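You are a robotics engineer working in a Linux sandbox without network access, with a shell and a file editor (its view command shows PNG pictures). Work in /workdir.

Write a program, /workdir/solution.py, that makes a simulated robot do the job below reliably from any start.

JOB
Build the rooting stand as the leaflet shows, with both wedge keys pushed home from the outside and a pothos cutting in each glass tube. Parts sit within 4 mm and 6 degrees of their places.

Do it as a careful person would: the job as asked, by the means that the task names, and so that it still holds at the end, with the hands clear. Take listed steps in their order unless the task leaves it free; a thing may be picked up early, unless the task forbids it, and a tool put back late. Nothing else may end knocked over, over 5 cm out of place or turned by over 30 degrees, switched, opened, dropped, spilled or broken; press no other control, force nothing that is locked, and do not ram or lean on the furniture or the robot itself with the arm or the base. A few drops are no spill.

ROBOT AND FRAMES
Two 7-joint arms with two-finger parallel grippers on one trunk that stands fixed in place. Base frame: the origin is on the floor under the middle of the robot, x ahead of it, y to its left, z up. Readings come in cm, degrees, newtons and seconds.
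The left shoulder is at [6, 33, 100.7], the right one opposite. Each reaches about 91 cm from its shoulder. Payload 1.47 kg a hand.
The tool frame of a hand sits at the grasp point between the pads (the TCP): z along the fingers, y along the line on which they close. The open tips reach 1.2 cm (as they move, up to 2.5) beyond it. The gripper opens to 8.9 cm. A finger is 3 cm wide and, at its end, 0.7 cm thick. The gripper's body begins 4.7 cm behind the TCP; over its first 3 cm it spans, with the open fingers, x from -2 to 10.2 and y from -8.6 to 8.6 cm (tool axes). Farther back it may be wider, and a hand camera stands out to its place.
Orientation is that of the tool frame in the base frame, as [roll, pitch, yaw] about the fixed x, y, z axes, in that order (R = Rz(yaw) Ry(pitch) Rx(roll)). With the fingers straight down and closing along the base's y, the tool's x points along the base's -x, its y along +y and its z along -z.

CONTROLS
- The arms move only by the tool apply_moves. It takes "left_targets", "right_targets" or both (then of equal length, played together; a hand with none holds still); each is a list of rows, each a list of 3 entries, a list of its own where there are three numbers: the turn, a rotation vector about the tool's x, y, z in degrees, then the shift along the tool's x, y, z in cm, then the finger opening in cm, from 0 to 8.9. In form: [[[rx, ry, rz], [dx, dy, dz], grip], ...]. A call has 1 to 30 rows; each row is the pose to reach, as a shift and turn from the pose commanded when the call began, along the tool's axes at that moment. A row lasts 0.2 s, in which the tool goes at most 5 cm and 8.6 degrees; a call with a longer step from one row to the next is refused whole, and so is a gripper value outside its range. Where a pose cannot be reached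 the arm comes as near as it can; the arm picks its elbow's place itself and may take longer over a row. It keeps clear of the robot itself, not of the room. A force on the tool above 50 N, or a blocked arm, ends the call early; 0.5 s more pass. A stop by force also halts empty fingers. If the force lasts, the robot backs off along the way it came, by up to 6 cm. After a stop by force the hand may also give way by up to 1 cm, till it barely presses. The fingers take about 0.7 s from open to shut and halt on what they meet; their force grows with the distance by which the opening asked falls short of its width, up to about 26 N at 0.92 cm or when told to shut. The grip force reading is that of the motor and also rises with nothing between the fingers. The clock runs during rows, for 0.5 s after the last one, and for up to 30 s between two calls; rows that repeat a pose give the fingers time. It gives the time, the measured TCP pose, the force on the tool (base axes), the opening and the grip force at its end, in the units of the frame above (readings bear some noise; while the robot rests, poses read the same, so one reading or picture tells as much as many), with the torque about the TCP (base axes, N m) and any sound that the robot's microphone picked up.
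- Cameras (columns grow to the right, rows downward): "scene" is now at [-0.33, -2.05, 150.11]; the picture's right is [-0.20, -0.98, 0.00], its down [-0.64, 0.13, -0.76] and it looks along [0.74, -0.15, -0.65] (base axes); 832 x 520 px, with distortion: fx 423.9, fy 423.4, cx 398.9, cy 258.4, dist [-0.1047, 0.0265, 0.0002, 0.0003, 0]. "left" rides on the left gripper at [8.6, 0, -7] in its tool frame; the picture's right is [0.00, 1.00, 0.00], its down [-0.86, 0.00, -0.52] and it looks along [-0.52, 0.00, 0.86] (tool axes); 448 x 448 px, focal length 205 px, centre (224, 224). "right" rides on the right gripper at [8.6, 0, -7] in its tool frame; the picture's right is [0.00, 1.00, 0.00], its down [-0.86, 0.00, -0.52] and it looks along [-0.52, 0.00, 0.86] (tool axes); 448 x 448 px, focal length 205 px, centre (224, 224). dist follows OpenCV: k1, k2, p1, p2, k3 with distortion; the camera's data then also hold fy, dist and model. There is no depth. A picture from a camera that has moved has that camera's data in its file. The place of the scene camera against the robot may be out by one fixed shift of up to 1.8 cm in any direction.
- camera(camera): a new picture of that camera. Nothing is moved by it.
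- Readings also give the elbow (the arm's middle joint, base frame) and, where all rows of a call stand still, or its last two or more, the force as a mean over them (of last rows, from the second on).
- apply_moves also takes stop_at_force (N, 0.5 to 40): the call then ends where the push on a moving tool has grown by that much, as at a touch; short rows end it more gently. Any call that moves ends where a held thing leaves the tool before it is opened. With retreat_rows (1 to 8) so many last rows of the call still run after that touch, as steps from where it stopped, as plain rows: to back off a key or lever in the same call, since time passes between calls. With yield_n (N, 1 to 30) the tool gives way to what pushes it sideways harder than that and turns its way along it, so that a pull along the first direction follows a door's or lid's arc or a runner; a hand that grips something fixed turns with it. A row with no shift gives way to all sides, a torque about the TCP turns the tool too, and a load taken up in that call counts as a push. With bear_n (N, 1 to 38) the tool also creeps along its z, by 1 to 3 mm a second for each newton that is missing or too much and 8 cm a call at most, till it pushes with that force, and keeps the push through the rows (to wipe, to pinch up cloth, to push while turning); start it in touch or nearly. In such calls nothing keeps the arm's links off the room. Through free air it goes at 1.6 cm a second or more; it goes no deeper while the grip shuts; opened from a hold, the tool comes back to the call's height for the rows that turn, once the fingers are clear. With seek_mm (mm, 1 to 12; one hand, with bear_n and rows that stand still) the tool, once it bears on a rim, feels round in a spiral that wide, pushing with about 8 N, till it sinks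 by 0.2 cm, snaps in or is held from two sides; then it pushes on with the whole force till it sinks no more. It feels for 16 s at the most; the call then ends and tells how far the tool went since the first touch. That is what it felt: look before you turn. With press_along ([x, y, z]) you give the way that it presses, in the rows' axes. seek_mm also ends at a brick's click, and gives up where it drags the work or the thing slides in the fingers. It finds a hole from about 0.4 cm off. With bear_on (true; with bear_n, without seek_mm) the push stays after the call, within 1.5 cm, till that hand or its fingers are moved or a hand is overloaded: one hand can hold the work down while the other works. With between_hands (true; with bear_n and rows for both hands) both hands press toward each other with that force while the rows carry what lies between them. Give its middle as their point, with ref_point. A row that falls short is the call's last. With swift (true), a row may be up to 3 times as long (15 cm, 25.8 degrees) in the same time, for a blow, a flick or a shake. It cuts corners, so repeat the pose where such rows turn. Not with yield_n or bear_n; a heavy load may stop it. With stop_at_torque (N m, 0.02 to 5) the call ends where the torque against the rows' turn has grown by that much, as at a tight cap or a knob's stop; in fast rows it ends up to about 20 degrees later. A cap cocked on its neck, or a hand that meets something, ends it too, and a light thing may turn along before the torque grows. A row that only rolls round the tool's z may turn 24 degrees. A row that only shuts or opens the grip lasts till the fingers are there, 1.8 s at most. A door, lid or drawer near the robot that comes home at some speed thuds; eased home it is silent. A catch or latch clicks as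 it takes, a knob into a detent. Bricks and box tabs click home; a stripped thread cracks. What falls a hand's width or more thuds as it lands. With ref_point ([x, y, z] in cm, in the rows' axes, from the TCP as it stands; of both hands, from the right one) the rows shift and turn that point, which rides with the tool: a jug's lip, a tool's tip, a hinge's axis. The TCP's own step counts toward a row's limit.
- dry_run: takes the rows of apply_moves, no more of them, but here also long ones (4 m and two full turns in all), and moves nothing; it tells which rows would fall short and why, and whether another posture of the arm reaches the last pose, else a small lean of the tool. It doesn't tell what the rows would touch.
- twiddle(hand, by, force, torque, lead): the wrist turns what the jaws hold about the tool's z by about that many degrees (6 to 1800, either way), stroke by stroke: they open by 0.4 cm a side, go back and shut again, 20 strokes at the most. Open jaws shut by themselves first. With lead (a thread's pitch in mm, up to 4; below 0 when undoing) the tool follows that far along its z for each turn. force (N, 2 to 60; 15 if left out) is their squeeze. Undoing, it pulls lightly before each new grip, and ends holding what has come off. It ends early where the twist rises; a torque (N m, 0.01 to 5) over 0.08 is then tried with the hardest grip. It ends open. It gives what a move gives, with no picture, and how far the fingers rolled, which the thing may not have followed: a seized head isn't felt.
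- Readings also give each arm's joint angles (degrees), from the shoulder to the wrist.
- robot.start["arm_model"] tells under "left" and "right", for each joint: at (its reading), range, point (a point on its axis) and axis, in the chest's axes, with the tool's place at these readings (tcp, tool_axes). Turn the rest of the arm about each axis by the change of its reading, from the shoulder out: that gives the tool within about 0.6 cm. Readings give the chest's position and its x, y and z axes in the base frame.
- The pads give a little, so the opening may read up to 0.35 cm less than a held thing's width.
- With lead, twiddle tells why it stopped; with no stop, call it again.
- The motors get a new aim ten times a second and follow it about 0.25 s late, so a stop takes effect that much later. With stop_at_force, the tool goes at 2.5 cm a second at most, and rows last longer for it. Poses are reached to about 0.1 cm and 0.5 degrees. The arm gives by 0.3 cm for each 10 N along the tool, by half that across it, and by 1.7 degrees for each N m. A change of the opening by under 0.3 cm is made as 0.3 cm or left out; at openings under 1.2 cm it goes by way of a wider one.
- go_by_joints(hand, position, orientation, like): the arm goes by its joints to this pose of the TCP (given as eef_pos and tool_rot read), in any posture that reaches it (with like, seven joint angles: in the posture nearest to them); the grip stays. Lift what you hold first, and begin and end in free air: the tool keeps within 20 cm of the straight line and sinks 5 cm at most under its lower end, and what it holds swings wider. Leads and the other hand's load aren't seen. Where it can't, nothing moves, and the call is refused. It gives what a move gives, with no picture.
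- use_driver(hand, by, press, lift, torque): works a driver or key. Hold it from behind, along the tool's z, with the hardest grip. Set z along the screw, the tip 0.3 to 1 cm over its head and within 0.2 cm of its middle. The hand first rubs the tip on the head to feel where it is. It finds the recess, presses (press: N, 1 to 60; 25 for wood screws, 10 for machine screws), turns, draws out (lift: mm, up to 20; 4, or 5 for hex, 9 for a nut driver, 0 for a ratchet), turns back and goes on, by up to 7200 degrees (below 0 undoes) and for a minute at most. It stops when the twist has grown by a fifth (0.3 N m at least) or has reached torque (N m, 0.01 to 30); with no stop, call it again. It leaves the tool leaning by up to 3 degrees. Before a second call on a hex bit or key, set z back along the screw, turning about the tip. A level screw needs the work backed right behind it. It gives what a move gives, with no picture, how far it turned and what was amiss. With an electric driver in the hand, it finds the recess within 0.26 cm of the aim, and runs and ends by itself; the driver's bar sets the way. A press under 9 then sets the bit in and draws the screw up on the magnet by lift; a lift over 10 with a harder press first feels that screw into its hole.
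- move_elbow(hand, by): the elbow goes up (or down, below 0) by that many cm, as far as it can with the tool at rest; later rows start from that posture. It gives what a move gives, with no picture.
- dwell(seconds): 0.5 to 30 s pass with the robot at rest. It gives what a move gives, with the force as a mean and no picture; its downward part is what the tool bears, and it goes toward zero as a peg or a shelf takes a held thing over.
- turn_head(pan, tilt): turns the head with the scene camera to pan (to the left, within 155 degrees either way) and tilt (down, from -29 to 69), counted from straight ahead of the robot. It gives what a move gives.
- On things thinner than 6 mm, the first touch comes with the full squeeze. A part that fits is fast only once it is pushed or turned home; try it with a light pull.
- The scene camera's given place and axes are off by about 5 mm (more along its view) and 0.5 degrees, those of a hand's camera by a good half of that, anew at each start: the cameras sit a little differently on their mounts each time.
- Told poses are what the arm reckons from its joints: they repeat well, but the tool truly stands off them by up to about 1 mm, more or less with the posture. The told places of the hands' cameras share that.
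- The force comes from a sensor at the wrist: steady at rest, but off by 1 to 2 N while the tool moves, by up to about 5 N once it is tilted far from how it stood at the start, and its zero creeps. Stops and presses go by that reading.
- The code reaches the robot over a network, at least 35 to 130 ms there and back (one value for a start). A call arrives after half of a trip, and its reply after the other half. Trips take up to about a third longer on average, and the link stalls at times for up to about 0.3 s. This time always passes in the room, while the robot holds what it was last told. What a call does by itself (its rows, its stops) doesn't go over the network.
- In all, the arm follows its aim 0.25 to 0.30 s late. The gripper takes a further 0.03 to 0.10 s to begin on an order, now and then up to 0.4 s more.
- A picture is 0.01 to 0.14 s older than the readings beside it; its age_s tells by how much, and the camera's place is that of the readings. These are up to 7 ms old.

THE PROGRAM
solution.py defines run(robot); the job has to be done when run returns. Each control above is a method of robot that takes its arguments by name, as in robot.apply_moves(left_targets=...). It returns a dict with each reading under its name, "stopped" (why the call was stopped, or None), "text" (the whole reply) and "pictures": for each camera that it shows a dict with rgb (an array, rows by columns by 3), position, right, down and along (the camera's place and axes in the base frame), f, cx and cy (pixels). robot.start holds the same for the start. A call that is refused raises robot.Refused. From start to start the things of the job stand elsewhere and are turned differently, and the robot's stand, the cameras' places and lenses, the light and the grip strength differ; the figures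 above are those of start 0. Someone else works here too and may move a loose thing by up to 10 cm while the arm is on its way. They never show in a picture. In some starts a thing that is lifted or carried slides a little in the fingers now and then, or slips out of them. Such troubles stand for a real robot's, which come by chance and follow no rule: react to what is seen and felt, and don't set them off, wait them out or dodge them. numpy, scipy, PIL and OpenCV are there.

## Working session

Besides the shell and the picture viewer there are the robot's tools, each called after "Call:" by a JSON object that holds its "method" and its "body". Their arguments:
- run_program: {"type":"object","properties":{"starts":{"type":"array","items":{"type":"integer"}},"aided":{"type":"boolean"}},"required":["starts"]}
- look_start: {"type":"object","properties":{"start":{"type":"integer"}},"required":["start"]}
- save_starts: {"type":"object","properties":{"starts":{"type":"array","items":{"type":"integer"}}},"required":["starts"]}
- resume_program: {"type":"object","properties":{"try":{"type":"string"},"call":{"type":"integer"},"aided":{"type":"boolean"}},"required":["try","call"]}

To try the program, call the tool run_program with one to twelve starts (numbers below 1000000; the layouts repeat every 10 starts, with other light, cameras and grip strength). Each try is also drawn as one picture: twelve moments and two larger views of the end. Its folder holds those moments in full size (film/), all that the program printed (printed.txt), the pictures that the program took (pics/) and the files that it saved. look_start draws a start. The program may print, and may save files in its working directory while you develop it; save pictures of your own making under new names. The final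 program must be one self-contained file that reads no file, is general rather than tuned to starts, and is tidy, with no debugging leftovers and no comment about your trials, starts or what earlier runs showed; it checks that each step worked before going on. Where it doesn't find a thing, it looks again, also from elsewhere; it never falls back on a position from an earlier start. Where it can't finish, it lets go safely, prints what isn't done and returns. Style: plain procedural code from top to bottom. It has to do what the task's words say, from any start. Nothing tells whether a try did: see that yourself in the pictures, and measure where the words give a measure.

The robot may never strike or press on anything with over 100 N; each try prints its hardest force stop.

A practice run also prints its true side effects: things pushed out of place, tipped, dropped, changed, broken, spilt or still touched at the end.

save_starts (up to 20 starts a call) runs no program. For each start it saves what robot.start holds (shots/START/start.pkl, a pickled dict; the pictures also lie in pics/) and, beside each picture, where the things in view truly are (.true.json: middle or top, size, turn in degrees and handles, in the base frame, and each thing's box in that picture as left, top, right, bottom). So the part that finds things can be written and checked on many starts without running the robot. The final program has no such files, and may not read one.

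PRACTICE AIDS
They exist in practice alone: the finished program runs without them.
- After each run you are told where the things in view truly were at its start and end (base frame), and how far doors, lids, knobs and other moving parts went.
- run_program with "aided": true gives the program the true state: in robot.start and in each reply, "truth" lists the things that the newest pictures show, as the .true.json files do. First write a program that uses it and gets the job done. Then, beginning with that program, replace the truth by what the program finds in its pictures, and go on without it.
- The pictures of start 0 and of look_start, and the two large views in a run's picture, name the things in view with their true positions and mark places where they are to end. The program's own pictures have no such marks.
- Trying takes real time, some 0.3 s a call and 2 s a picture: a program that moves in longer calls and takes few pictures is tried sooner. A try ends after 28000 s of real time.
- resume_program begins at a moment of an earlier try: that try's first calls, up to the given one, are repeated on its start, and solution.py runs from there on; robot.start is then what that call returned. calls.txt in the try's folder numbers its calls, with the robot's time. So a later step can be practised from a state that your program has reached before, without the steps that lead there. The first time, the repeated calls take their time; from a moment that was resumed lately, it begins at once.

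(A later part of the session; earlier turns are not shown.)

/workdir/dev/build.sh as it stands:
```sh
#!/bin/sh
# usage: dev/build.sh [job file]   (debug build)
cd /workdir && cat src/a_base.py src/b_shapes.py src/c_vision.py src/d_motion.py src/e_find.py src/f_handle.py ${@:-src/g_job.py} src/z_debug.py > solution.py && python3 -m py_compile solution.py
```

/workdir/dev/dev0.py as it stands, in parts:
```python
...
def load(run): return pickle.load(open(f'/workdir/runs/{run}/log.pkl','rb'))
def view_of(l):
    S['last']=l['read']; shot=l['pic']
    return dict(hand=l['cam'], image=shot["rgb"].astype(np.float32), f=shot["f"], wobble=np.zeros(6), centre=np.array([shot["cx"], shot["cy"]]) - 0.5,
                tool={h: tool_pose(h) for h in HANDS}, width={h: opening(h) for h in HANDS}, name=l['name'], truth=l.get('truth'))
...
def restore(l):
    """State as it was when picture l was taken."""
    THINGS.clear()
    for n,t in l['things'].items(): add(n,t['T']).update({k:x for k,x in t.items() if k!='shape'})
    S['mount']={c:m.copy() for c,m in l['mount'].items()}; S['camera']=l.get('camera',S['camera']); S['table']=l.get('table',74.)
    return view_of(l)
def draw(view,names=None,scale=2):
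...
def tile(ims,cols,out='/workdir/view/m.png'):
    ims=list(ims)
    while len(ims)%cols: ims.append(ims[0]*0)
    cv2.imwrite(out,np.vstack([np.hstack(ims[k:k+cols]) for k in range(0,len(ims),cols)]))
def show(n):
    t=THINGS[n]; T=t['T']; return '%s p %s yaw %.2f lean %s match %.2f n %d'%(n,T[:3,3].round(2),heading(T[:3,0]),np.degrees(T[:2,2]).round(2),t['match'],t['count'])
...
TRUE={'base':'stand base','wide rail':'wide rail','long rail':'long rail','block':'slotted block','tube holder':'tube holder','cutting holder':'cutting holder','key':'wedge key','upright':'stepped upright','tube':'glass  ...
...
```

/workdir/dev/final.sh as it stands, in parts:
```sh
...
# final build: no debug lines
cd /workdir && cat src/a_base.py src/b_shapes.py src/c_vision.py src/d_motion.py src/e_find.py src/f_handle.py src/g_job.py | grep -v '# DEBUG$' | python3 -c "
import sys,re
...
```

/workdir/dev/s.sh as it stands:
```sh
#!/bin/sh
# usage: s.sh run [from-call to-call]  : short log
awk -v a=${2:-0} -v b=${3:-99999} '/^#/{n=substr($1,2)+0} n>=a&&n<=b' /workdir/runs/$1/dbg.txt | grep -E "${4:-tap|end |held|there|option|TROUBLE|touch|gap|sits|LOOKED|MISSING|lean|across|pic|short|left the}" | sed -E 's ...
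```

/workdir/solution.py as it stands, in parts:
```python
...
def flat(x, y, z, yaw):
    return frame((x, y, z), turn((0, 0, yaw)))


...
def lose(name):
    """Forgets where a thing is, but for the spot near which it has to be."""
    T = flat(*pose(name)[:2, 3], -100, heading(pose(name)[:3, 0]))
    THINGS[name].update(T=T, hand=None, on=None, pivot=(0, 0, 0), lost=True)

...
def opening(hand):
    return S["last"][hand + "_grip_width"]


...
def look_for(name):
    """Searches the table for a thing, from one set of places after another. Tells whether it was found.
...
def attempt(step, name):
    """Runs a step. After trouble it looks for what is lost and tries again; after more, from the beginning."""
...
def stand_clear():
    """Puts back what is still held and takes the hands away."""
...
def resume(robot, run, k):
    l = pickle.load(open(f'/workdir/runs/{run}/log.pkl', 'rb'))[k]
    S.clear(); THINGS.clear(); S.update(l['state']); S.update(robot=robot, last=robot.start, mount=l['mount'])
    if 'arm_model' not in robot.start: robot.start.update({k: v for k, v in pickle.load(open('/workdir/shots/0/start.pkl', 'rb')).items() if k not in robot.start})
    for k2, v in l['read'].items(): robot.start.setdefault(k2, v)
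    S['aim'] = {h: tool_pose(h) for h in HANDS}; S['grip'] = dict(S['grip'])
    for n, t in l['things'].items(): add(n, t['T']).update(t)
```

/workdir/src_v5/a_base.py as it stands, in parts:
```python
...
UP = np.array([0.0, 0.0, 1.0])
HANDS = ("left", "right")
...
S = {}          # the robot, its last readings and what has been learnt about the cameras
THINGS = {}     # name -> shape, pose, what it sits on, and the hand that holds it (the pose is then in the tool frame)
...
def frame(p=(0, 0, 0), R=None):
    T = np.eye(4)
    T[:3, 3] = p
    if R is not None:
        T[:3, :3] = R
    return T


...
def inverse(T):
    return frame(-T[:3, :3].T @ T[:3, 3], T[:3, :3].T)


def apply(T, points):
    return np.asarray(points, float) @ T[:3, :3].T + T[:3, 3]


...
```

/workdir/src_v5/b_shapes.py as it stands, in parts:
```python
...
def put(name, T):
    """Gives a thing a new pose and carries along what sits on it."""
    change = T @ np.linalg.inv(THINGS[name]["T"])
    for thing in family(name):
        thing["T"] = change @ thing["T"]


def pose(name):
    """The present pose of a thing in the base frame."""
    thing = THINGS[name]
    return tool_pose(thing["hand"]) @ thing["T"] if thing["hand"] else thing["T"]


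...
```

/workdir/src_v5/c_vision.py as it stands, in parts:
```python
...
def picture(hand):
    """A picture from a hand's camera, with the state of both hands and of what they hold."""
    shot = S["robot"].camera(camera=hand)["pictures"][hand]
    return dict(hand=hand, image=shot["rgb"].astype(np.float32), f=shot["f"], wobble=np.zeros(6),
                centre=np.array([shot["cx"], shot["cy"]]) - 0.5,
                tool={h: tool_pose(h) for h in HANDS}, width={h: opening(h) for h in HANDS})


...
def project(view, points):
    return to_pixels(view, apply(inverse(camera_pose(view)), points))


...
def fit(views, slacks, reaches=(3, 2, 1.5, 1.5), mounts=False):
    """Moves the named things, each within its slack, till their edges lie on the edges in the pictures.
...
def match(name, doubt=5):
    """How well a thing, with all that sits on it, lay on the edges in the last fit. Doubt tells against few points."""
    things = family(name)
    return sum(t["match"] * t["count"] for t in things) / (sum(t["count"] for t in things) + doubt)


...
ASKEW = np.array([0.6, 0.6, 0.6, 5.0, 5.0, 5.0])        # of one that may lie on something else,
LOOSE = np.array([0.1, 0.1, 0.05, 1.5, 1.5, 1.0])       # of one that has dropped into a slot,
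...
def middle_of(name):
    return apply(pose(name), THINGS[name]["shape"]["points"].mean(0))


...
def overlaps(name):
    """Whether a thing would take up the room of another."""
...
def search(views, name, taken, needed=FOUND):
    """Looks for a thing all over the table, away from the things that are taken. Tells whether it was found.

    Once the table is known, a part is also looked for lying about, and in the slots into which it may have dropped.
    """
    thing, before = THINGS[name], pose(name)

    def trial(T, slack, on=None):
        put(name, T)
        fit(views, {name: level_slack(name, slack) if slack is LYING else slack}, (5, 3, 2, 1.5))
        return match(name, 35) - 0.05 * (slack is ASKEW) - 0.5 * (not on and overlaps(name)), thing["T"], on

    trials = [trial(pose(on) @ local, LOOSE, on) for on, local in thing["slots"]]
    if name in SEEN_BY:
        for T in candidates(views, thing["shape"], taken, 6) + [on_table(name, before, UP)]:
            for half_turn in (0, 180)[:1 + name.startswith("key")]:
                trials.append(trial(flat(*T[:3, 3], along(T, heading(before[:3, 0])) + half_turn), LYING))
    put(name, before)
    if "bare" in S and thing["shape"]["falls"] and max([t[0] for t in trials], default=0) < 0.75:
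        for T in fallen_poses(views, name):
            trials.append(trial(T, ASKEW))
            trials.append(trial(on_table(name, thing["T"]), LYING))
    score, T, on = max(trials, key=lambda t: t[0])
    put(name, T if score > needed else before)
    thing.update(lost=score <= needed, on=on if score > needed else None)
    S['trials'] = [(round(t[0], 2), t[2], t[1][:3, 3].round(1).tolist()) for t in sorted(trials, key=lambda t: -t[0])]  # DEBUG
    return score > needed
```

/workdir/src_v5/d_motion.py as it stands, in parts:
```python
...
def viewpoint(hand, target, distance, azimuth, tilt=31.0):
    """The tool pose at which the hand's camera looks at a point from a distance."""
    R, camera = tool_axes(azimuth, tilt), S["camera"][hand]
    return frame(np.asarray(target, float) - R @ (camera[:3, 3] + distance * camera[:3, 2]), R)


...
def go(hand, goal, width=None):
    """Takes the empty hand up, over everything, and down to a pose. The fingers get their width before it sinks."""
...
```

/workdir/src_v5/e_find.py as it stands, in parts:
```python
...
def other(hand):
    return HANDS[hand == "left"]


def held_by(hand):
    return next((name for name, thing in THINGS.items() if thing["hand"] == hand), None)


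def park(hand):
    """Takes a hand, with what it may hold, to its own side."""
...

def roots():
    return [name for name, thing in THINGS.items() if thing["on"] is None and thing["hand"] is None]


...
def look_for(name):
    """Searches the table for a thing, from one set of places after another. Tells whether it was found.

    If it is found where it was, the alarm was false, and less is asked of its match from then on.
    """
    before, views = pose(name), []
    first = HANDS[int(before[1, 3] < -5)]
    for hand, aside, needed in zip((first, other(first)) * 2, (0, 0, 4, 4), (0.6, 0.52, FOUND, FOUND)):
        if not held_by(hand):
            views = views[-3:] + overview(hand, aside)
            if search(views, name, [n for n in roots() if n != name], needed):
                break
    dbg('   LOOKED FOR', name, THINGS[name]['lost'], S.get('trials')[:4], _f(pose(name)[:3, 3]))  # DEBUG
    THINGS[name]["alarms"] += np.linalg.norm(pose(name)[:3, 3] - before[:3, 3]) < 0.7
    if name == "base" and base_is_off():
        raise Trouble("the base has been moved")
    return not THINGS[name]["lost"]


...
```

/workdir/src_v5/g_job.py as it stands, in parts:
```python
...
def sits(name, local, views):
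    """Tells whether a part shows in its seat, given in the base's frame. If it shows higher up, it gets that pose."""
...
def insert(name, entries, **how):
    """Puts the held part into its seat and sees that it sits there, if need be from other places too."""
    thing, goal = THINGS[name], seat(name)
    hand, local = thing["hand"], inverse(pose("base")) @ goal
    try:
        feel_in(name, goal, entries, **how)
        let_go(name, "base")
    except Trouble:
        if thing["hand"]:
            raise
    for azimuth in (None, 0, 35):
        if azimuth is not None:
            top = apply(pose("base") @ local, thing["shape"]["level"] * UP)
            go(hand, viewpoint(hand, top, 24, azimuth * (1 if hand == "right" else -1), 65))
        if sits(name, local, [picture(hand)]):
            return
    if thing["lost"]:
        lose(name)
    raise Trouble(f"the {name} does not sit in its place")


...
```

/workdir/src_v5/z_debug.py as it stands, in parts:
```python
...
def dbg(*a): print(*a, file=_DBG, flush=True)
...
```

```bash
cd /workdir && cat dev/dev0.py | head -60; grep -n -i "left the tool\|stopped" runs/027_start366/calls.txt | tail -3 | cut -c1-200; sed -n 250,285p runs/027_start366/calls.txt | cut -c1-110; ls runs/027_start366/pics | grep png | tr '\n' ' '; cat runs/027_start366/pics/006_right.json
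```

```text
import pickle, sys, time
def dbg(*a): pass
for f in ('a_base','b_shapes','c_vision','d_motion','e_find','f_handle'):
    exec(open(f'/workdir/src/{f}.py').read())
HAND_CAMERA = frame((8.65, 0, -7.0), turn((0, -31.1, 0)) @ turn((0, 0, 90)))
def reset():
    THINGS.clear(); S.update(mount={c:np.zeros(6) for c in HANDS},camera={c:HAND_CAMERA for c in HANDS},table=74.0)
reset()
np.set_printoptions(suppress=True,linewidth=170,precision=2)
def load(run): return pickle.load(open(f'/workdir/runs/{run}/log.pkl','rb'))
def view_of(l):
    S['last']=l['read']; shot=l['pic']
    return dict(hand=l['cam'], image=shot["rgb"].astype(np.float32), f=shot["f"], wobble=np.zeros(6), centre=np.array([shot["cx"], shot["cy"]]) - 0.5,
                tool={h: tool_pose(h) for h in HANDS}, width={h: opening(h) for h in HANDS}, name=l['name'], truth=l.get('truth'))
def views_of(run,names=None,cam=None):
    return [view_of(l) for l in load(run) if l['cam']!='scene' and (names is None or l['name'] in names) and (cam is None or l['cam']==cam)]
def restore(l):
    """State as it was when picture l was taken."""
    THINGS.clear()
    for n,t in l['things'].items(): add(n,t['T']).update({k:x for k,x in t.items() if k!='shape'})
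    S['mount']={c:m.copy() for c,m in l['mount'].items()}; S['camera']=l.get('camera',S['camera']); S['table']=l.get('table',74.)
    return view_of(l)
def draw(view,names=None,scale=2):
    im=cv2.resize(view['image'].astype(np.uint8)[:,:,::-1],None,fx=scale,fy=scale,interpolation=cv2.INTER_CUBIC)
    for n in names or THINGS:
        t=THINGS[n]; p,w,tr=visible_edges(view,t)
        if len(p)==0: continue
        l,px,nn,sl=edge_geometry(view,t,p,w)
        o,c=nearest_edges(view,px,nn,1.5)
        for q,oo,cc in zip(px,o,c):
            cv2.circle(im,tuple(np.round(((q+.5)*scale-.5)*16).astype(int)),12,(0,255,0) if abs(oo)<.7 and cc>2 else (0,0,255),-1,cv2.LINE_AA,4)
    cv2.putText(im,view.get('name',''),(4,16),0,.5,(0,255,255),1)
    return im
def tile(ims,cols,out='/workdir/view/m.png'):
    ims=list(ims)
    while len(ims)%cols: ims.append(ims[0]*0)
    cv2.imwrite(out,np.vstack([np.hstack(ims[k:k+cols]) for k in range(0,len(ims),cols)]))
def show(n):
    t=THINGS[n]; T=t['T']; return '%s p %s yaw %.2f lean %s match %.2f n %d'%(n,T[:3,3].round(2),heading(T[:3,0]),np.degrees(T[:2,2]).round(2),t['match'],t['count'])
def truth_of(run):
    out={}
    for l in load(run):
        for t in l['truth'] or []: out[(t['name'],tuple(t['centre']))]=t
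    return list(out.values())
TRUE={'base':'stand base','wide rail':'wide rail','long rail':'long rail','block':'slotted block','tube holder':'tube holder','cutting holder':'cutting holder','key':'wedge key','upright':'stepped upright','tube':'glass tube','cutting':'pothos cutting'}
def error(n,truth):
    T=THINGS[n]['T']; kind=n.rstrip(' 1234')
    c=[t for t in truth if t['name']==TRUE[kind]]
    t=min(c,key=lambda t:np.linalg.norm(np.array(t['centre'][:2])-T[:2,3]))
    yaw=t['yaw']+(90 if 'holder' in n else 0)
    return np.r_[T[:2,3]-t['centre'][:2],T[2,3]-t['foot_top_z'][0],wrap(heading(T[:3,0])-yaw,360 if kind=='key' else 180)]
def make(name):
    far=flat(0,0,-100,0); add(name,far)
    if name=='block':
        for k in (1,2): add(f'upright {k}',far@flat((k-1.5)*5.6,0,.3,0),name)
    if name=='tube holder':
        for k,x in enumerate(RACK_HOLES): add(f'tube {k+1}',far@flat(x,0,.6,0),name)
    if name=='cutting holder':
        for k,x in enumerate(RACK_HOLES): add(f'cutting {k+1}',far@flat(x,0,7.4,0),name)
def goodness(V,names):
250 392.5 s apply_moves
251 394.9 s go_by_joints
252 396.9 s apply_moves
253 397.0 s camera
254 400.6 s apply_moves
255 400.6 s camera
256 401.6 s apply_moves
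257 403.0 s apply_moves
258 404.0 s apply_moves
259 405.6 s apply_moves
260 406.4 s apply_moves
261 408.9 s go_by_joints
262 410.1 s apply_moves
263 410.1 s camera
264 411.6 s go_by_joints
265 411.6 s camera
266 413.6 s go_by_joints
267 414.4 s apply_moves
268 414.5 s camera
269 418.2 s apply_moves
270 420.3 s go_by_joints
271 421.7 s go_by_joints
272 422.9 s apply_moves
273 423.7 s apply_moves
274 423.8 s camera
275 424.6 s apply_moves
276 426.0 s go_by_joints
277 426.8 s apply_moves
278 426.9 s camera
279 427.7 s apply_moves
280 429.5 s go_by_joints
281 430.5 s apply_moves
282 430.6 s camera
283 436.8 s apply_moves
284 439.1 s go_by_joints
285 442.2 s go_by_joints
000_left.png 000_right.png 000_scene.png 006_right.png 009_right.png 011_right.png 016_left.png 020_left.png 023_left.png 029_left.png 034_left.png 035_right.png 042_left.png 044_left.png 048_left.png 050_left.png 056_left.png 063_left.png 066_left.png 069_left.png 070_right.png 073_left.png 074_right.png 082_left.png 087_left.png 090_left.png 093_left.png 094_right.png 096_left.png 097_right.png 106_left.png 112_left.png 114_left.png 117_left.png 120_left.png 131_left.png 136_left.png 138_left.png 142_left.png 144_left.png 153_left.png 159_left.png 161_left.png 164_left.png 166_left.png 172_left.png 179_right.png 181_right.png 184_right.png 187_right.png 189_right.png 200_right.png 208_right.png 213_left.png 216_left.png 219_left.png 221_left.png 223_left.png 234_left.png 242_left.png 248_right.png 251_right.png 254_right.png 256_right.png 266_right.png 270_right.png 272_right.png 275_right.png 278_right.png 287_right.png 292_right.png 294_right.png 302_right.png 304_right.png 307_right.png 314_left.png 318_left.png 322_left.png 327_right.png 329_right.png 332_right.png 336_left.png 340_left.png 345_left.png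 349_left.png 353_left.png 357_left.png 362_right.png 364_right.png 367_right.png 372_left.png 376_left.png 380_left.png 385_right.png 387_right.png 390_right.png 394_left.png 398_left.png 402_left.png 407_right.png 409_right.png 412_right.png 415_right.png 417_right.png 420_right.png 426_left.png 430_left.png 434_left.png 438_right.png 440_right.png 443_right.png 448_left.png 452_left.png 456_left.png 460_right.png 462_right.png 465_right.png 471_left.png 475_left.png 479_left.png 483_right.png 485_right.png 488_right.png 493_left.png 497_left.png 501_left.png 505_left.png 509_left.png 513_left.png 517_right.png 520_right.png 523_right.png 526_right.png 528_right.png 531_right.png 536_left.png 540_left.png 544_left.png 549_right.png 551_right.png 554_right.png 558_left.png 562_left.png 566_left.png 571_right.png 573_right.png 576_right.png 581_left.png 585_left.png 589_left.png 593_right.png 595_right.png 598_right.png 603_left.png 607_left.png 611_left.png {"position": [56.94, -29.93, 108.94], "right": [-0.0022, -1.0, -0.0022], "down": [-1.0, 0.0022, 0.0016], "along": [-0.0016, 0.0022, -1.0], "f": 205.2, "cx": 224.0, "cy": 224.0, "age_s": 0.046}
```

```bash
cd /workdir && python3 - <<'EOF'
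import cv2, numpy as np
ims=[cv2.imread(f'runs/027_start366/pics/{k}.png') for k in ('302_right','304_right','307_right','327_right','329_right','332_right')]
ims=[i[:380] for i in ims]
cv2.imwrite('view/m.png',np.vstack([np.hstack(ims[:3]),np.hstack(ims[3:])]))
EOF
dev/s.sh 028_start366 250 330 "option|pic" | cut -c1-150 | head -20
```

```text
#252 r066 option tube 2 right az -3 tilt 50 worth 0.89 cost 0.00
#256 r067 #258 r068 #261 r069 #263 r070 #272 r071 option tube 3 right az -3 tilt 50 worth 0.89 cost 0.00
#276 r072 #278 r073 #281 r074 #283 r075 #292 r076 option tube 4 right az -3 tilt 50 worth 0.45 cost 0.00
#296 r077 #298 r078 #301 r079 #303 r080 #312 r081 #318 l082 #324 r083 option cutting 1 right az 22 tilt 55 worth 0.15 cost 0.00
#329 r084 
```

View /workdir/view/m.png

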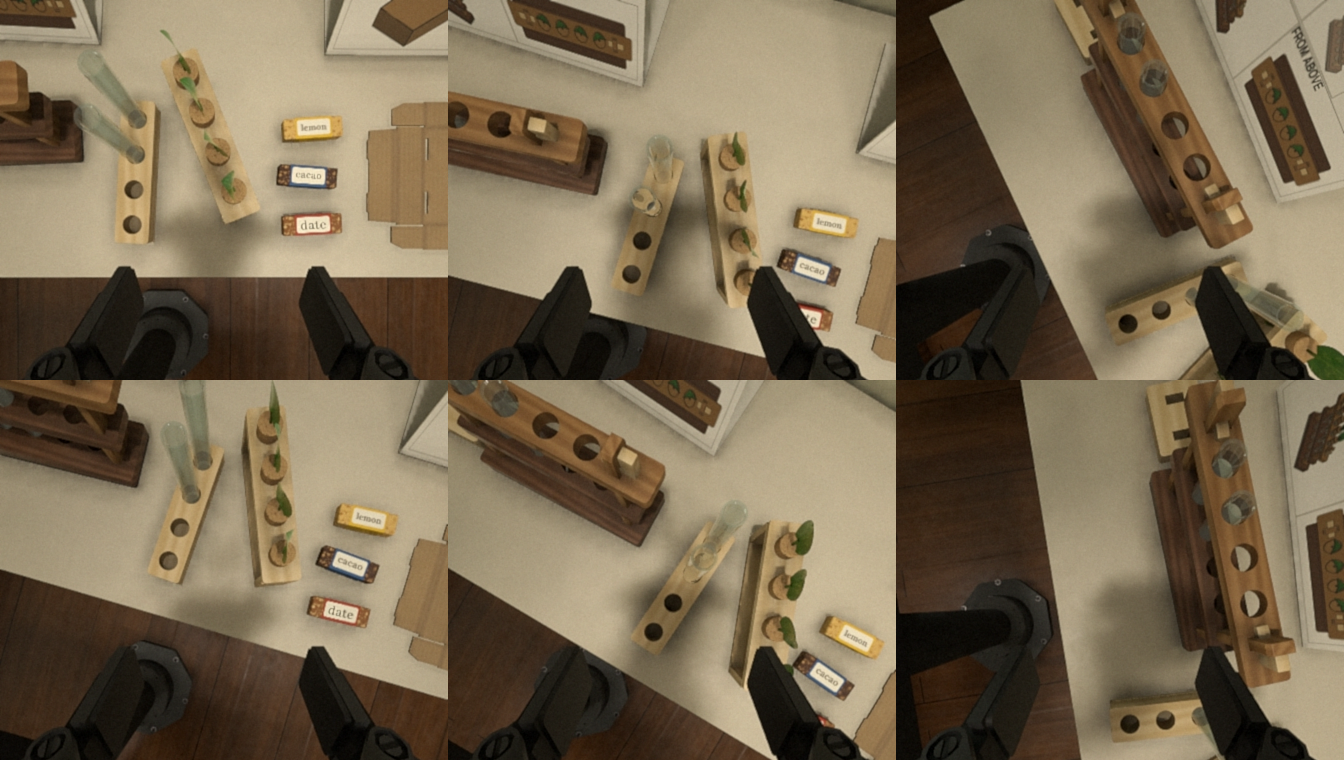

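```bash
cd /workdir && cat > dev/replay.py <<'EOF'
# views from the pics/ folder of a try without a log
exec(open('/workdir/dev/dev0.py').read()); exec(open('/workdir/src/g_job.py').read())
import json
def file_view(run,k,cam0,width=8.9):
    hand=k.split('_')[1]; j=json.load(open(f'/workdir/runs/{run}/pics/{k}.json'))
    u,_,v=np.linalg.svd(np.c_[j['right'],j['down'],j['along']])
    tool={h:frame((40,60*(1 if h=='left' else -1),130)) for h in HANDS}; tool[hand]=frame(j['position'],u@v)@inverse(cam0[hand])
    return dict(hand=hand,image=cv2.imread(f'/workdir/runs/{run}/pics/{k}.png')[:,:,::-1].astype(np.float32),f=j['f'],wobble=np.zeros(6),
                centre=np.array([j['cx'],j['cy']])-.5,tool=tool,width={h:width for h in HANDS},name=k)
EOF
cat > dev/t10.py <<'EOF'
exec(open('/workdir/dev/replay.py').read())
L=load('028_start366'); restore(L[72]); cam0=L[72]['camera']; name='tube 3'
run='027_start366'
for ks in (['302_right','304_right','307_right'],['314_left','318_left','322_left'],['327_right','329_right','332_right'],['302_right'],['304_right'],['327_right'],['329_right'],['292_right'],['294_right']):
    V=[file_view(run,k,cam0,8.9 if k>'3' else 3.46) for k in ks]; restore(L[72])
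    on,local=THINGS[name]['slots'][0]
    put(name,pose(on)@local); fit(V,{name:LOOSE},(5,3,2,1.5))
    print(ks,show(name),'score %.2f'%match(name,35))
V=[file_view(run,k,cam0) for k in ['302_right','304_right','327_right','329_right']]; restore(L[72]); put(name,pose(on)@local); fit(V,{name:LOOSE},(5,3,2,1.5)); print(show(name))
ims=[]
for v in V:
    c=project(v,middle_of(name)[None])[0]*4; im=np.pad(draw(v,[name],4),((300,300),(300,300),(0,0))); x,y=c.astype(int)+300
    ims.append(im[y-220:y+220,x-170:x+170])
tile(ims,4)
EOF
python3 dev/t10.py; for r in 025_start207 026_start213 026_start217; do grep "LOOKED FOR tube" runs/$r/dbg.txt | cut -c1-200; done
```

```text
['302_right', '304_right', '307_right'] tube 3 p [ 67.64 -16.51  74.77] yaw -2.90 lean [-0.04  0.22] match 0.63 n 207 score 0.54
['314_left', '318_left', '322_left'] tube 3 p [ 67.65 -16.62  74.75] yaw -2.91 lean [0.95 0.32] match 0.43 n 101 score 0.32
['327_right', '329_right', '332_right'] tube 3 p [ 67.71 -16.48  74.76] yaw -2.90 lean [ 0.57 -1.05] match 0.43 n 220 score 0.37
['302_right'] tube 3 p [ 67.64 -16.53  74.77] yaw -2.89 lean [-0.12  0.39] match 0.60 n 132 score 0.47
['304_right'] tube 3 p [ 67.63 -16.51  74.76] yaw -2.91 lean [0.02 0.16] match 0.72 n 72 score 0.49
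['327_right'] tube 3 p [ 67.58 -16.52  74.75] yaw -2.90 lean [ 0.65 -0.88] match 0.47 n 131 score 0.37
['329_right'] tube 3 p [ 67.85 -16.67  74.77] yaw -2.91 lean [-1.   -0.36] match 0.44 n 72 score 0.30
['292_right'] tube 3 p [ 67.72 -16.57  74.75] yaw -2.90 lean [-0.52  0.12] match 0.59 n 68 score 0.39
['294_right'] tube 3 p [ 67.63 -16.53  74.75] yaw -2.91 lean [-0.01 -0.02] match 0.83 n 72 score 0.56
tube 3 p [ 67.61 -16.49  74.77] yaw -2.91 lean [ 0.06 -1.13] match 0.41 n 402
   LOOKED FOR tube 3 False [(0.6, 'tube holder', [69.4, -18.1, 74.6]), (0.32, None, [70.0, 5.2, 74.0]), (0.3, None, [86.7, 7.6, 75.2]), (0.29, None, [69.4, 0.8, 74.0])] [69.43 -18.09 74.60]
   LOOKED FOR tube 1 False [(0.61, 'tube holder', [52.6, -16.9, 74.6]), (0.33, None, [69.3, -2.7, 73.9]), (0.31, 'base', [70.3, 11.7, 74.8]), (0.3, None, [67.7, 4.1, 77.7])] [52.56 -16.90 74.59]
   LOOKED FOR tube 2 False [(0.57, 'tube holder', [64.1, -17.9, 74.7]), (0.36, None, [83.1, -2.9, 75.4]), (0.36, None, [83.1, -2.9, 75.4]), (0.31, None, [83.0, -3.2, 75.5])] [64.09 -17.90 74.71]
```

View /workdir/view/m.png

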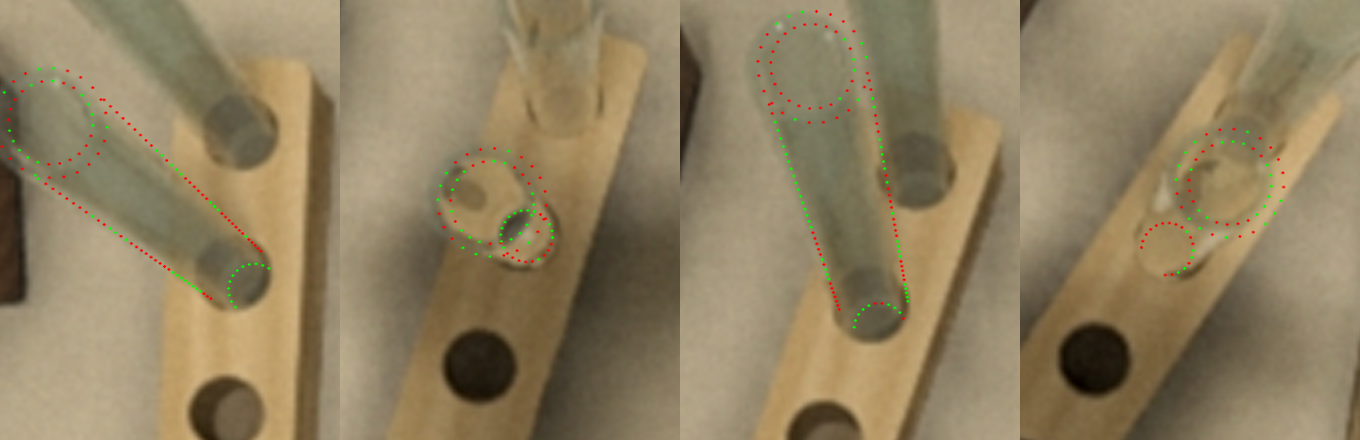

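```bash
cd /workdir && cat > dev/slots.py <<'EOF'
# slot scores in logged overview sets, for filled and empty slots
import os; os.environ['OMP_NUM_THREADS']='1'
exec(open('/workdir/dev/dev0.py').read()); exec(open('/workdir/src/g_job.py').read())
import glob, multiprocessing as mp; cv2.setNumThreads(1)
def work(run):
    try: L=load(run)
    except Exception: return []
    out=[]; k=9; sets=[]
    if len(L)<12: return []
    wide=lambda l: abs(l['read'][l['cam']+'_grip_width']-8.9)<.2
    while k<len(L)-3:
        if all(wide(l) and l['cam']==L[k]['cam'] for l in L[k:k+3]): sets.append((k,k)); k+=3
        else: k+=1
    sets+=[(0,9),(3,9)]
    for k,st in sets:
        V=[view_of(l) for l in L[k:k+3]]; truth=[x for v in V for x in v['truth'] or []]
        for name in L[st]['things']:
            for i,(on,local) in enumerate(L[st]['things'][name].get('slots',[])):
                restore(L[st]); t=THINGS[name]
                if THINGS[on]['lost'] or 'upright' in name and on=='block' and i or 'key' in name and i not in (0,4): continue
                if on=='base' and st==9: continue
                t.update(hand=None,on=None,T=pose(on)@local); f=t['shape']
                c=apply(t['T'],(f['low']+f['high'])/2)
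                there=any(x['name']==TRUE[name.rstrip(' 1234')] and np.linalg.norm(c-x['centre'])<1.0 for x in truth)
                fit(V,{name:LOOSE},(5,3,2,1.5))
                out.append((name.rstrip(' 1234'),on,V[0]['hand'],there,match(name,35),t['count'],run,k,name))
    return out
R=[f.split('/')[-1] for p in sys.argv[1].split(',') for f in sorted(glob.glob(f'/workdir/runs/{p}*'))]
with mp.Pool(2) as p: O=[o for r in p.imap(work,R) for o in r]
pickle.dump(O,open('/tmp/slots.pkl','wb'))
for key in sorted({o[:3] for o in O}):
    s=''
    for there in (True,False):
        v=[o[4] for o in O if o[:3]==key and o[3]==there]
        s+='  %s n%3d %s'%('full ' if there else 'empty',len(v),np.percentile(v,[0,10,50,90,100]) if v else '')
    print('%-40s'%(key,),s)
EOF
time python3 dev/slots.py 021,022,023,024,025,026,028
```

```text
('cutting', 'base', 'left')                full  n 18 [0.38 0.41 0.48 0.56 0.6 ]  empty n250 [0.07 0.12 0.18 0.25 0.33]
('cutting', 'base', 'right')               full  n 18 [0.26 0.32 0.42 0.52 0.53]  empty n118 [0.09 0.13 0.19 0.25 0.32]
('cutting', 'cutting holder', 'left')      full  n433 [0.   0.   0.16 0.3  0.49]  empty n 27 [0.   0.   0.   0.08 0.1 ]
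('cutting', 'cutting holder', 'right')     full  n305 [0.32 0.4  0.5  0.56 0.61]  empty n 23 [0.03 0.03 0.06 0.12 0.15]
('key', 'base', 'left')                    full  n 38 [0.36 0.44 0.53 0.7  0.74]  empty n 64 [0.1  0.15 0.27 0.36 0.4 ]
('key', 'base', 'right')                   full  n 33 [0.08 0.08 0.56 0.68 0.7 ]  empty n 39 [0.   0.05 0.23 0.33 0.36]
('long rail', 'base', 'left')              full  n 28 [0.81 0.82 0.86 0.89 0.9 ]  empty n 39 [0.15 0.15 0.21 0.27 0.32]
('long rail', 'base', 'right')             full  n 19 [0.78 0.81 0.85 0.87 0.88]  empty n 15 [0.18 0.18 0.19 0.23 0.26]
('tube', 'base', 'left')                   full  n 49 [0.11 0.19 0.38 0.54 0.57]  empty n219 [0.16 0.2  0.25 0.32 0.38]
('tube', 'base', 'right')                  full  n 49 [0.1  0.15 0.42 0.52 0.56]  empty n 87 [0.16 0.21 0.27 0.32 0.38]
('tube', 'tube holder', 'left')            full  n410 [0.16 0.31 0.43 0.53 0.6 ]  empty n 50 [0.06 0.11 0.17 0.27 0.28]
('tube', 'tube holder', 'right')           full  n278 [0.37 0.5  0.6  0.69 0.76]  empty n 50 [0.11 0.14 0.18 0.22 0.24]
('upright', 'base', 'left')                full  n 77 [0.49 0.56 0.68 0.76 0.81]  empty n 57 [0.1  0.11 0.16 0.23 0.26]
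('upright', 'base', 'right')               full  n 38 [0.26 0.33 0.59 0.69 0.71]  empty n 30 [0.14 0.17 0.21 0.24 0.25]
('upright', 'block', 'left')               full  n135 [0.56 0.64 0.73 0.78 0.83]  empty n 95 [0.04 0.08 0.12 0.17 0.21]
('upright', 'block', 'right')              full  n111 [0.   0.   0.   0.4  0.49]  empty n 53 [0.   0.   0.   0.1  0.17]
('wide rail', 'base', 'left')              full  n 32 [0.57 0.6  0.7  0.82 0.89]  empty n 35 [0.21 0.25 0.31 0.35 0.41]
('wide rail', 'base', 'right')             full  n 19 [0.5  0.54 0.65 0.69 0.72]  empty n 15 [0.23 0.24 0.31 0.33 0.4 ]
real	0m42.136s
user	1m14.592s
sys	0m2.501s
```

```bash
cd /workdir && cat > dev/margins.py <<'EOF'
import glob,re,sys,collections,numpy as np
np.set_printoptions(precision=2,suppress=True)
D=collections.defaultdict(list)
for p in sys.argv[1].split(','):
  for f in sorted(glob.glob(f'/workdir/runs/{p}*/dbg.txt')):
    run=f.split('/')[-2]
    for l in open(f):
        m=re.match(r' +(sits|held|gap) ([a-z ]+?) ?\d? \[([^\]]*)\]',l)
        if m: D[m[1],m[2]].append((max(map(float,m[3].split())),run))
        m=re.match(r' +there\? ([a-z ]+?) ?\d? (\d\.\d\d) ',l)
        if m: D['there',m[1]].append((float(m[2]),run))
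for k in sorted(D):
    v=sorted(D[k]); print('%-24s n%4d'%(' '.join(k),len(v)),np.percentile([x[0] for x in v],[1,5,50]),' '.join('%.2f@%s'%(a,b.split('start')[1]) for a,b in v[:7]))
EOF
python3 dev/margins.py 021,022,025,026,028
```

```text
gap key                  n 229 [0.55 0.62 0.78] 0.51@218 0.52@103 0.54@212 0.57@205 0.57@366 0.60@108 0.60@214
held cutting             n 300 [0.47 0.5  0.64] 0.36@102 0.44@211 0.44@215 0.47@104 0.47@229 0.48@102 0.48@208
held key                 n 227 [0.51 0.57 0.7 ] 0.49@211 0.49@218 0.51@218 0.52@205 0.53@200 0.54@102 0.54@200
held long rail           n 148 [0.87 0.91 0.95] 0.84@218 0.87@215 0.88@103 0.88@212 0.90@103 0.90@216 0.90@219
held tube                n 296 [0.66 0.69 0.82] 0.59@100 0.64@218 0.66@100 0.66@100 0.66@113 0.66@205 0.66@212
held upright             n 152 [0.65 0.68 0.78] 0.60@212 0.64@102 0.66@102 0.66@109 0.66@218 0.66@218 0.66@218
held wide rail           n  82 [0.85 0.89 0.95] 0.81@218 0.86@109 0.87@107 0.87@218 0.89@215 0.91@103 0.91@103
sits cutting             n 145 [0.58 0.61 0.72] 0.57@217 0.58@205 0.58@218 0.58@366 0.59@205 0.59@212 0.61@102
sits long rail           n  37 [0.75 0.79 0.89] 0.72@218 0.79@103 0.79@215 0.82@210 0.83@212 0.83@216 0.85@213
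sits tube                n 148 [0.53 0.56 0.68] 0.47@108 0.53@100 0.53@206 0.53@206 0.55@208 0.55@211 0.56@103
sits upright             n  75 [0.63 0.65 0.79] 0.61@366 0.64@106 0.64@205 0.64@212 0.66@213 0.68@113 0.70@100
sits wide rail           n  37 [0.66 0.69 0.86] 0.66@212 0.66@218 0.70@215 0.71@103 0.72@216 0.77@366 0.79@213
there base               n1261 [0.56 0.61 0.74] 0.52@209 0.53@103 0.53@100 0.53@100 0.54@113 0.55@107 0.55@218
there cutting            n 304 [0.52 0.62 0.82] 0.42@211 0.45@211 0.49@217 0.52@224 0.53@215 0.53@366 0.54@100
there key                n 270 [0.55 0.58 0.75] 0.51@214 0.52@224 0.54@103 0.55@104 0.55@204 0.56@103 0.56@210
there long rail          n 186 [0.89 0.91 0.95] 0.87@212 0.89@215 0.89@217 0.89@218 0.90@103 0.90@100 0.90@215
there tube               n 302 [0.57 0.61 0.74] 0.53@212 0.54@102 0.56@100 0.57@100 0.57@218 0.58@209 0.58@212
there upright            n 154 [0.58 0.64 0.8 ] 0.56@103 0.56@216 0.60@212 0.60@215 0.60@215 0.63@212 0.64@103
there wide rail          n  89 [0.06 0.85 0.93] 0.06@103 0.06@103 0.78@103 0.83@103 0.85@218 0.86@113 0.86@203
```

```bash
cd /workdir && python3 - <<'EOF'
def sub(path, pairs):
    s = open(path).read()
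    for a, b in pairs:
        assert s.count(a) == 1, (path, a, s.count(a))
        s = s.replace(a, b)
    open(path, 'w').write(s)
sub('src/c_vision.py', [
('''    Once the table is known, a part is also looked for lying about, and in the slots into which it may have dropped.
''','''    Once the table is known, a part is also looked for lying about, and in the slots into which it may have dropped.
    Less is asked of one in its holder: glass and stems show faintly, and an empty hole looks nothing like them.
'''),
('''        return match(name, 35) - 0.05 * (slack is ASKEW) - 0.5 * (not on and overlaps(name)), thing["T"], on
''','''        credit = 0.2 * ("holder" in on) if on else -0.05 * (slack is ASKEW) - 0.5 * overlaps(name)
        return match(name, 35) + credit, thing["T"], on
'''),
])
sub('src/e_find.py', [
('''def roots():''','''def close_look(hand, point, azimuth):
    """A picture of a point from near by and aslant, swung from the front towards the hand's own side."""
    go(hand, viewpoint(hand, point, 24, azimuth * (1 if hand == "right" else -1), 65))
    return picture(hand)


def roots():'''),
('''    before, views = pose(name), []
    first = HANDS[int(before[1, 3] < -5)]
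''','''    before, views, taken = pose(name), [], [n for n in roots() if n != name]
    first = HANDS[int(before[1, 3] < -5)]
'''),
('''            if search(views, name, [n for n in roots() if n != name], needed):
                break
''','''            if search(views, name, taken, needed):
                break
    if THINGS[name]["lost"] and THINGS[name]["slots"] and not held_by(first):
        park(other(first))
        spot = (np.clip(before[0, 3], 60, 80), before[1, 3], S["table"] + 13)
        search([close_look(first, spot, azimuth) for azimuth in (0, 35)], name, taken)
'''),
])
sub('src/g_job.py', [
('''    for azimuth in (None, 0, 35):
        if azimuth is not None:
            top = apply(pose("base") @ local, thing["shape"]["level"] * UP)
            go(hand, viewpoint(hand, top, 24, azimuth * (1 if hand == "right" else -1), 65))
        if sits(name, local, [picture(hand)]):
            return
''','''    top = apply(goal, thing["shape"]["level"] * UP)
    for azimuth in (None, 0, 35):
        if sits(name, local, [picture(hand) if azimuth is None else close_look(hand, top, azimuth)]):
            return
'''),
])
EOF
cat dev/r.py; cat dev/v.py | head -40
```

```text
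def run(robot):
    robot = S["robot"] = robot
    resume(robot, "015_start60", 14)
    hand = "left"
    T0 = S["aim"][hand]
    for up, shift, yaw in ((0.35, (2.5, 0.5, 0), 0), (0.15, (-3, 2.5, 0), 3), (0.55, (0, -2.5, 0), -3)):
        T = shifted(T0, up * UP)
        move(hand, T, step=0.3)
        grip(hand, 0)
        move(hand, shifted(T, 0.4 * UP), step=0.15)
        picture(hand)
        T1 = frame(T[:3, 3] + shift, turn(yaw * UP) @ T[:3, :3])
        move(hand, shifted(T1, 0.4 * UP), step=0.4, stop_at_force=12)
        picture(hand)
        move(hand, T1, step=0.15)
        grip(hand, 4.1)
        picture(hand)
        T0 = shifted(T1, -up * UP)

# forced drops, for practising the recovery: DROPS = {name: at which moving call while it is held}
DROPS = {}
def _rng():
    if 'rng' not in globals(): globals()['rng'] = np.random.default_rng(int(1e3 * abs(np.sum(S['robot'].start['pictures']['left']['rgb'][::7, ::7]))) % 2**31)
    return rng
def _apply_moves(self, **kw):
    key = [k for k in kw if k.endswith('_targets')][0]; rows = kw[key]; name = held_by(key[:-8])
    def call(**kw):
        self.n += 1; self.reply = self._r.apply_moves(**kw); return self.reply
    if name not in DROPS or len(rows) < 3 or S.get('doing') in SKIP: return call(**kw)
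    DROPS[name] -= 1
    if DROPS[name] > 0: return call(**kw)
    del DROPS[name]; w = THINGS[name]['way']['width']; k = int(_rng().integers(0, len(rows) - 1))
    dbg('FORCED DROP', name, k, len(rows), _f(pose(name)[:3, 3]), rows[k][1])
    call(**dict(kw, **{key: [r if i < k else [r[0], r[1], w + 0.5] for i, r in enumerate(rows[:k + 3])]}))
    return dict(call(**{key: [[[0, 0, 0], [0, 0, 0], rows[0][2]]]}), stopped='the held thing left the tool')
_Spy.apply_moves = _apply_moves
_attempt = attempt
def attempt(step, name):
    S['doing'] = step.__name__; _attempt(step, name)
_steps = steps
def steps():
    for k in _rng().permutation(len(KINDS))[:HOWMANY]:
        kind, n, calls = KINDS[k]
        DROPS[f'{kind} {_rng().integers(n) + 1}' if n else kind] = int(_rng().choice(calls))
    dbg('PLANNED', DROPS)
    return _steps()
KINDS = [('upright', 2, (1, 3, 4)), ('key', 2, (1, 3, 4, 5, 6)), ('cutting', 4, (1, 3, 4)), ('tube', 4, (1, 3, 4)), ('wide rail', 0, (3, 3, 4, 5)), ('long rail', 0, (2, 3, 3, 4))]
SKIP = ['bring_near']
HOWMANY = 4
```

```bash
cd /workdir && dev/build.sh && cat >> solution.py <<'EOF'

def _run(robot):
    resume(robot, "028_start366", 72)
    S["surveyed"] = []
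    S["grip"] = {h: opening(h) for h in HANDS}
    lose("tube 3")
    look_for("tube 3")
    for name in ("tube 1", "tube 2", "tube 3", "tube 4", "key 1", "key 2", "cutting 1"):
        keep = dict(THINGS[name])
        on, local = THINGS[name]["slots"][0 if "key" in name else -1]
        p = (pose(on) @ local)[:3, 3]
        first = HANDS[int(p[1] < -5)]
        park(other(first))
        views = [close_look(first, (p[0], p[1], 87), a) for a in (0, 35)]
        THINGS[name].update(T=flat(p[0], p[1], -100, 0), on=None, lost=True)
        ok = search(views, name, [n for n in roots() if n != name])
        dbg("CLOSE", name, ok, S["trials"][:4])
        THINGS[name].update(keep)
    for step, name in [(fit_tube, "tube 3"), (fit_tube, "tube 4")] + [(fit_cutting, f"cutting {k}") for k in (1, 2, 3, 4)]:
        attempt(step, name)
    for name in ("tube 2", "tube 4", "cutting 1", "cutting 3", "cutting 4"):
        keep = dict(THINGS[name]); p = pose(name)[:3, 3]
        first = HANDS[int(p[1] < -5)]
        park(other(first))
        views = [close_look(first, (p[0], p[1], 87), a) for a in (0, 35)]
        THINGS[name].update(T=flat(p[0], p[1], -100, 0), on=None, lost=True)
        ok = search(views, name, [n for n in roots() if n != name])
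        dbg("CLOSE", name, ok, S["trials"][:4])
        THINGS[name].update(keep)
    stand_clear()
EOF
```

```text
(no output)
```

Call:
{"method": "resume_program", "body": {"try": "027_start366", "call": 259, "aided": true}}

```text
start 366: the program ran to its end; ended at 780 s after 204 calls; force stops 0; side effects: none; picture: runs/029_start366/film.png
truly, at the start (base frame, cm): stand base middle [71.2, 7.3, 75.2], turned -87.0 degrees; stepped upright middle [71.6, 32.0, 81.7], turned -86.0 degrees; wedge key middle [54.5, 24.6, 75.2], turned -95.0 degrees; stepped upright middle [71.9, 26.4, 81.7], turned -86.0 degrees; wedge key middle [63.0, 36.0, 75.2], turned 55.0 degrees; wide rail middle [57.6, 3.1, 74.7], turned -96.0 degrees; long rail middle [81.8, 4.3, 74.7], turned -91.0 degrees; glass tube middle [57.0, -16.0, 81.3], turned -93.0 degrees; pothos cutting middle [61.3, -31.4, 82.4], turned 2.0 degrees; glass tube middle [62.3, -16.3, 81.3], turned -93.0 degrees; pothos cutting middle [66.3, -29.4, 82.4], turned 42.0 degrees; glass tube middle [67.7, -16.6, 81.3], turned -93.0 degrees; pothos cutting middle [71.3, -27.3, 82.4], turned 17.0 degrees; glass tube middle [73.1, -16.9, 81.3], turned -93.0 degrees; pothos cutting middle [76.3, -25.3, 82.4], turned 32.0 degrees; tube holder middle [65.0, -16.4, 75.5], turned -93.0 degrees
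truly, at the end (base frame, cm): stand base middle [71.2, 7.3, 75.2], turned -87.0 degrees; stepped upright middle [70.7, 18.5, 82.3], turned -87.0 degrees; wedge key middle [71.8, -4.2, 88.1], turned -88.0 degrees; stepped upright middle [71.8, -3.9, 82.3], turned -87.0 degrees; wedge key middle [70.7, 18.7, 88.1], turned 93.0 degrees; wide rail middle [71.3, 7.3, 80.5], turned -87.0 degrees; long rail middle [71.3, 7.2, 86.2], turned -87.0 degrees; glass tube middle [70.9, 14.5, 81.5], turned -98.0 degrees; pothos cutting middle [70.9, 14.5, 89.3], turned -17.0 degrees; glass tube middle [71.1, 9.6, 81.5], turned -87.0 degrees; pothos cutting middle [71.1, 9.7, 89.3], turned 17.0 degrees; glass tube middle [71.3, 4.9, 81.5], turned -88.0 degrees; pothos cutting middle [71.4, 4.9, 89.3], turned -4.0 degrees; glass tube middle [71.6, 0.0, 81.5], turned -87.0 degrees; pothos cutting middle [71.6, 0.0, 89.3], turned 13.0 degrees; cutting holder middle [68.8, -28.3, 77.7], turned -68.0 degrees
```

```bash
cd /workdir && grep -E "CLOSE|LOOKED|TROUBLE|Trace|Error" runs/029_start366/dbg.txt | cut -c1-230
```

```text
   LOOKED FOR tube 3 False [(0.72, 'tube holder', [67.8, -16.6, 74.8]), (0.31, None, [72.0, -35.0, 76.5]), (0.29, None, [71.3, -35.0, 75.4]), (0.29, None, [50.0, -30.1, 75.4])] [67.82 -16.64 74.76]
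CLOSE tube 1 False [(0.41, 'base', [70.8, 14.4, 74.9]), (0.32, None, [88.2, 2.9, 74.5]), (0.3, None, [88.5, 3.1, 74.3]), (0.28, 'tube holder', [56.9, -16.1, 74.8])]
CLOSE tube 2 True [(0.47, 'tube holder', [62.4, -16.4, 74.8]), (0.44, 'base', [71.1, 9.6, 74.9]), (0.34, None, [67.9, -13.4, 75.7]), (0.23, None, [66.6, -12.2, 76.7])]
CLOSE tube 3 True [(0.62, 'tube holder', [67.7, -16.6, 74.7]), (0.27, 'base', [71.4, 4.8, 74.9]), (0.25, None, [68.3, -12.9, 77.3]), (0.19, None, [68.3, -12.8, 75.4])]
CLOSE tube 4 True [(0.66, 'tube holder', [73.0, -17.1, 74.7]), (0.41, None, [70.0, -7.2, 86.6]), (0.41, None, [70.0, -7.2, 86.6]), (0.3, None, [69.7, -6.2, 88.1])]
CLOSE key 1 True [(0.63, 'base', [70.6, 18.7, 87.0]), (0.63, 'base', [70.6, 18.7, 87.0]), (0.61, None, [84.2, -37.4, 74.0]), (0.38, None, [74.1, 11.4, 90.0])]
CLOSE key 2 True [(0.64, 'base', [71.8, -4.2, 87.0]), (0.62, 'base', [71.8, -4.2, 87.0]), (0.46, None, [57.4, -32.4, 74.0]), (0.3, None, [81.7, 36.1, 74.0])]
CLOSE cutting 1 True [(0.54, 'cutting holder', [61.3, -31.5, 81.4]), (0.17, 'base', [70.9, 14.3, 88.4]), (0.15, None, [66.6, 24.4, 75.7]), (0.07, None, [66.7, 24.3, 75.7])]
CLOSE tube 2 False [(0.4, 'tube holder', [62.3, -16.5, 74.7]), (0.33, None, [88.8, 8.6, 74.1]), (0.3, None, [88.3, 8.8, 74.9]), (0.28, None, [88.2, 8.8, 75.1])]
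CLOSE tube 4 True [(0.5, 'tube holder', [73.2, -17.0, 74.7]), (0.45, None, [70.0, -7.2, 86.6]), (0.42, None, [69.9, -7.4, 86.2]), (0.31, None, [71.7, 9.9, 96.8])]
CLOSE cutting 1 True [(0.53, 'base', [71.0, 14.5, 88.4]), (0.28, 'cutting holder', [61.3, -31.6, 81.4]), (0.02, None, [63.2, 24.9, 75.6]), (0.01, None, [63.1, 24.9, 75.7])]
CLOSE cutting 3 True [(0.54, 'base', [71.4, 4.9, 88.3]), (0.28, 'cutting holder', [71.2, -27.5, 81.4]), (0.07, None, [62.8, -1.1, 75.5]), (0.04, None, [63.3, 14.9, 75.6])]
CLOSE cutting 4 True [(0.51, 'base', [71.6, 0.0, 88.4]), (0.26, 'cutting holder', [76.2, -25.4, 81.4]), (0.1, None, [70.3, 13.0, 78.7]), (0.08, None, [70.4, 12.3, 78.5])]
```

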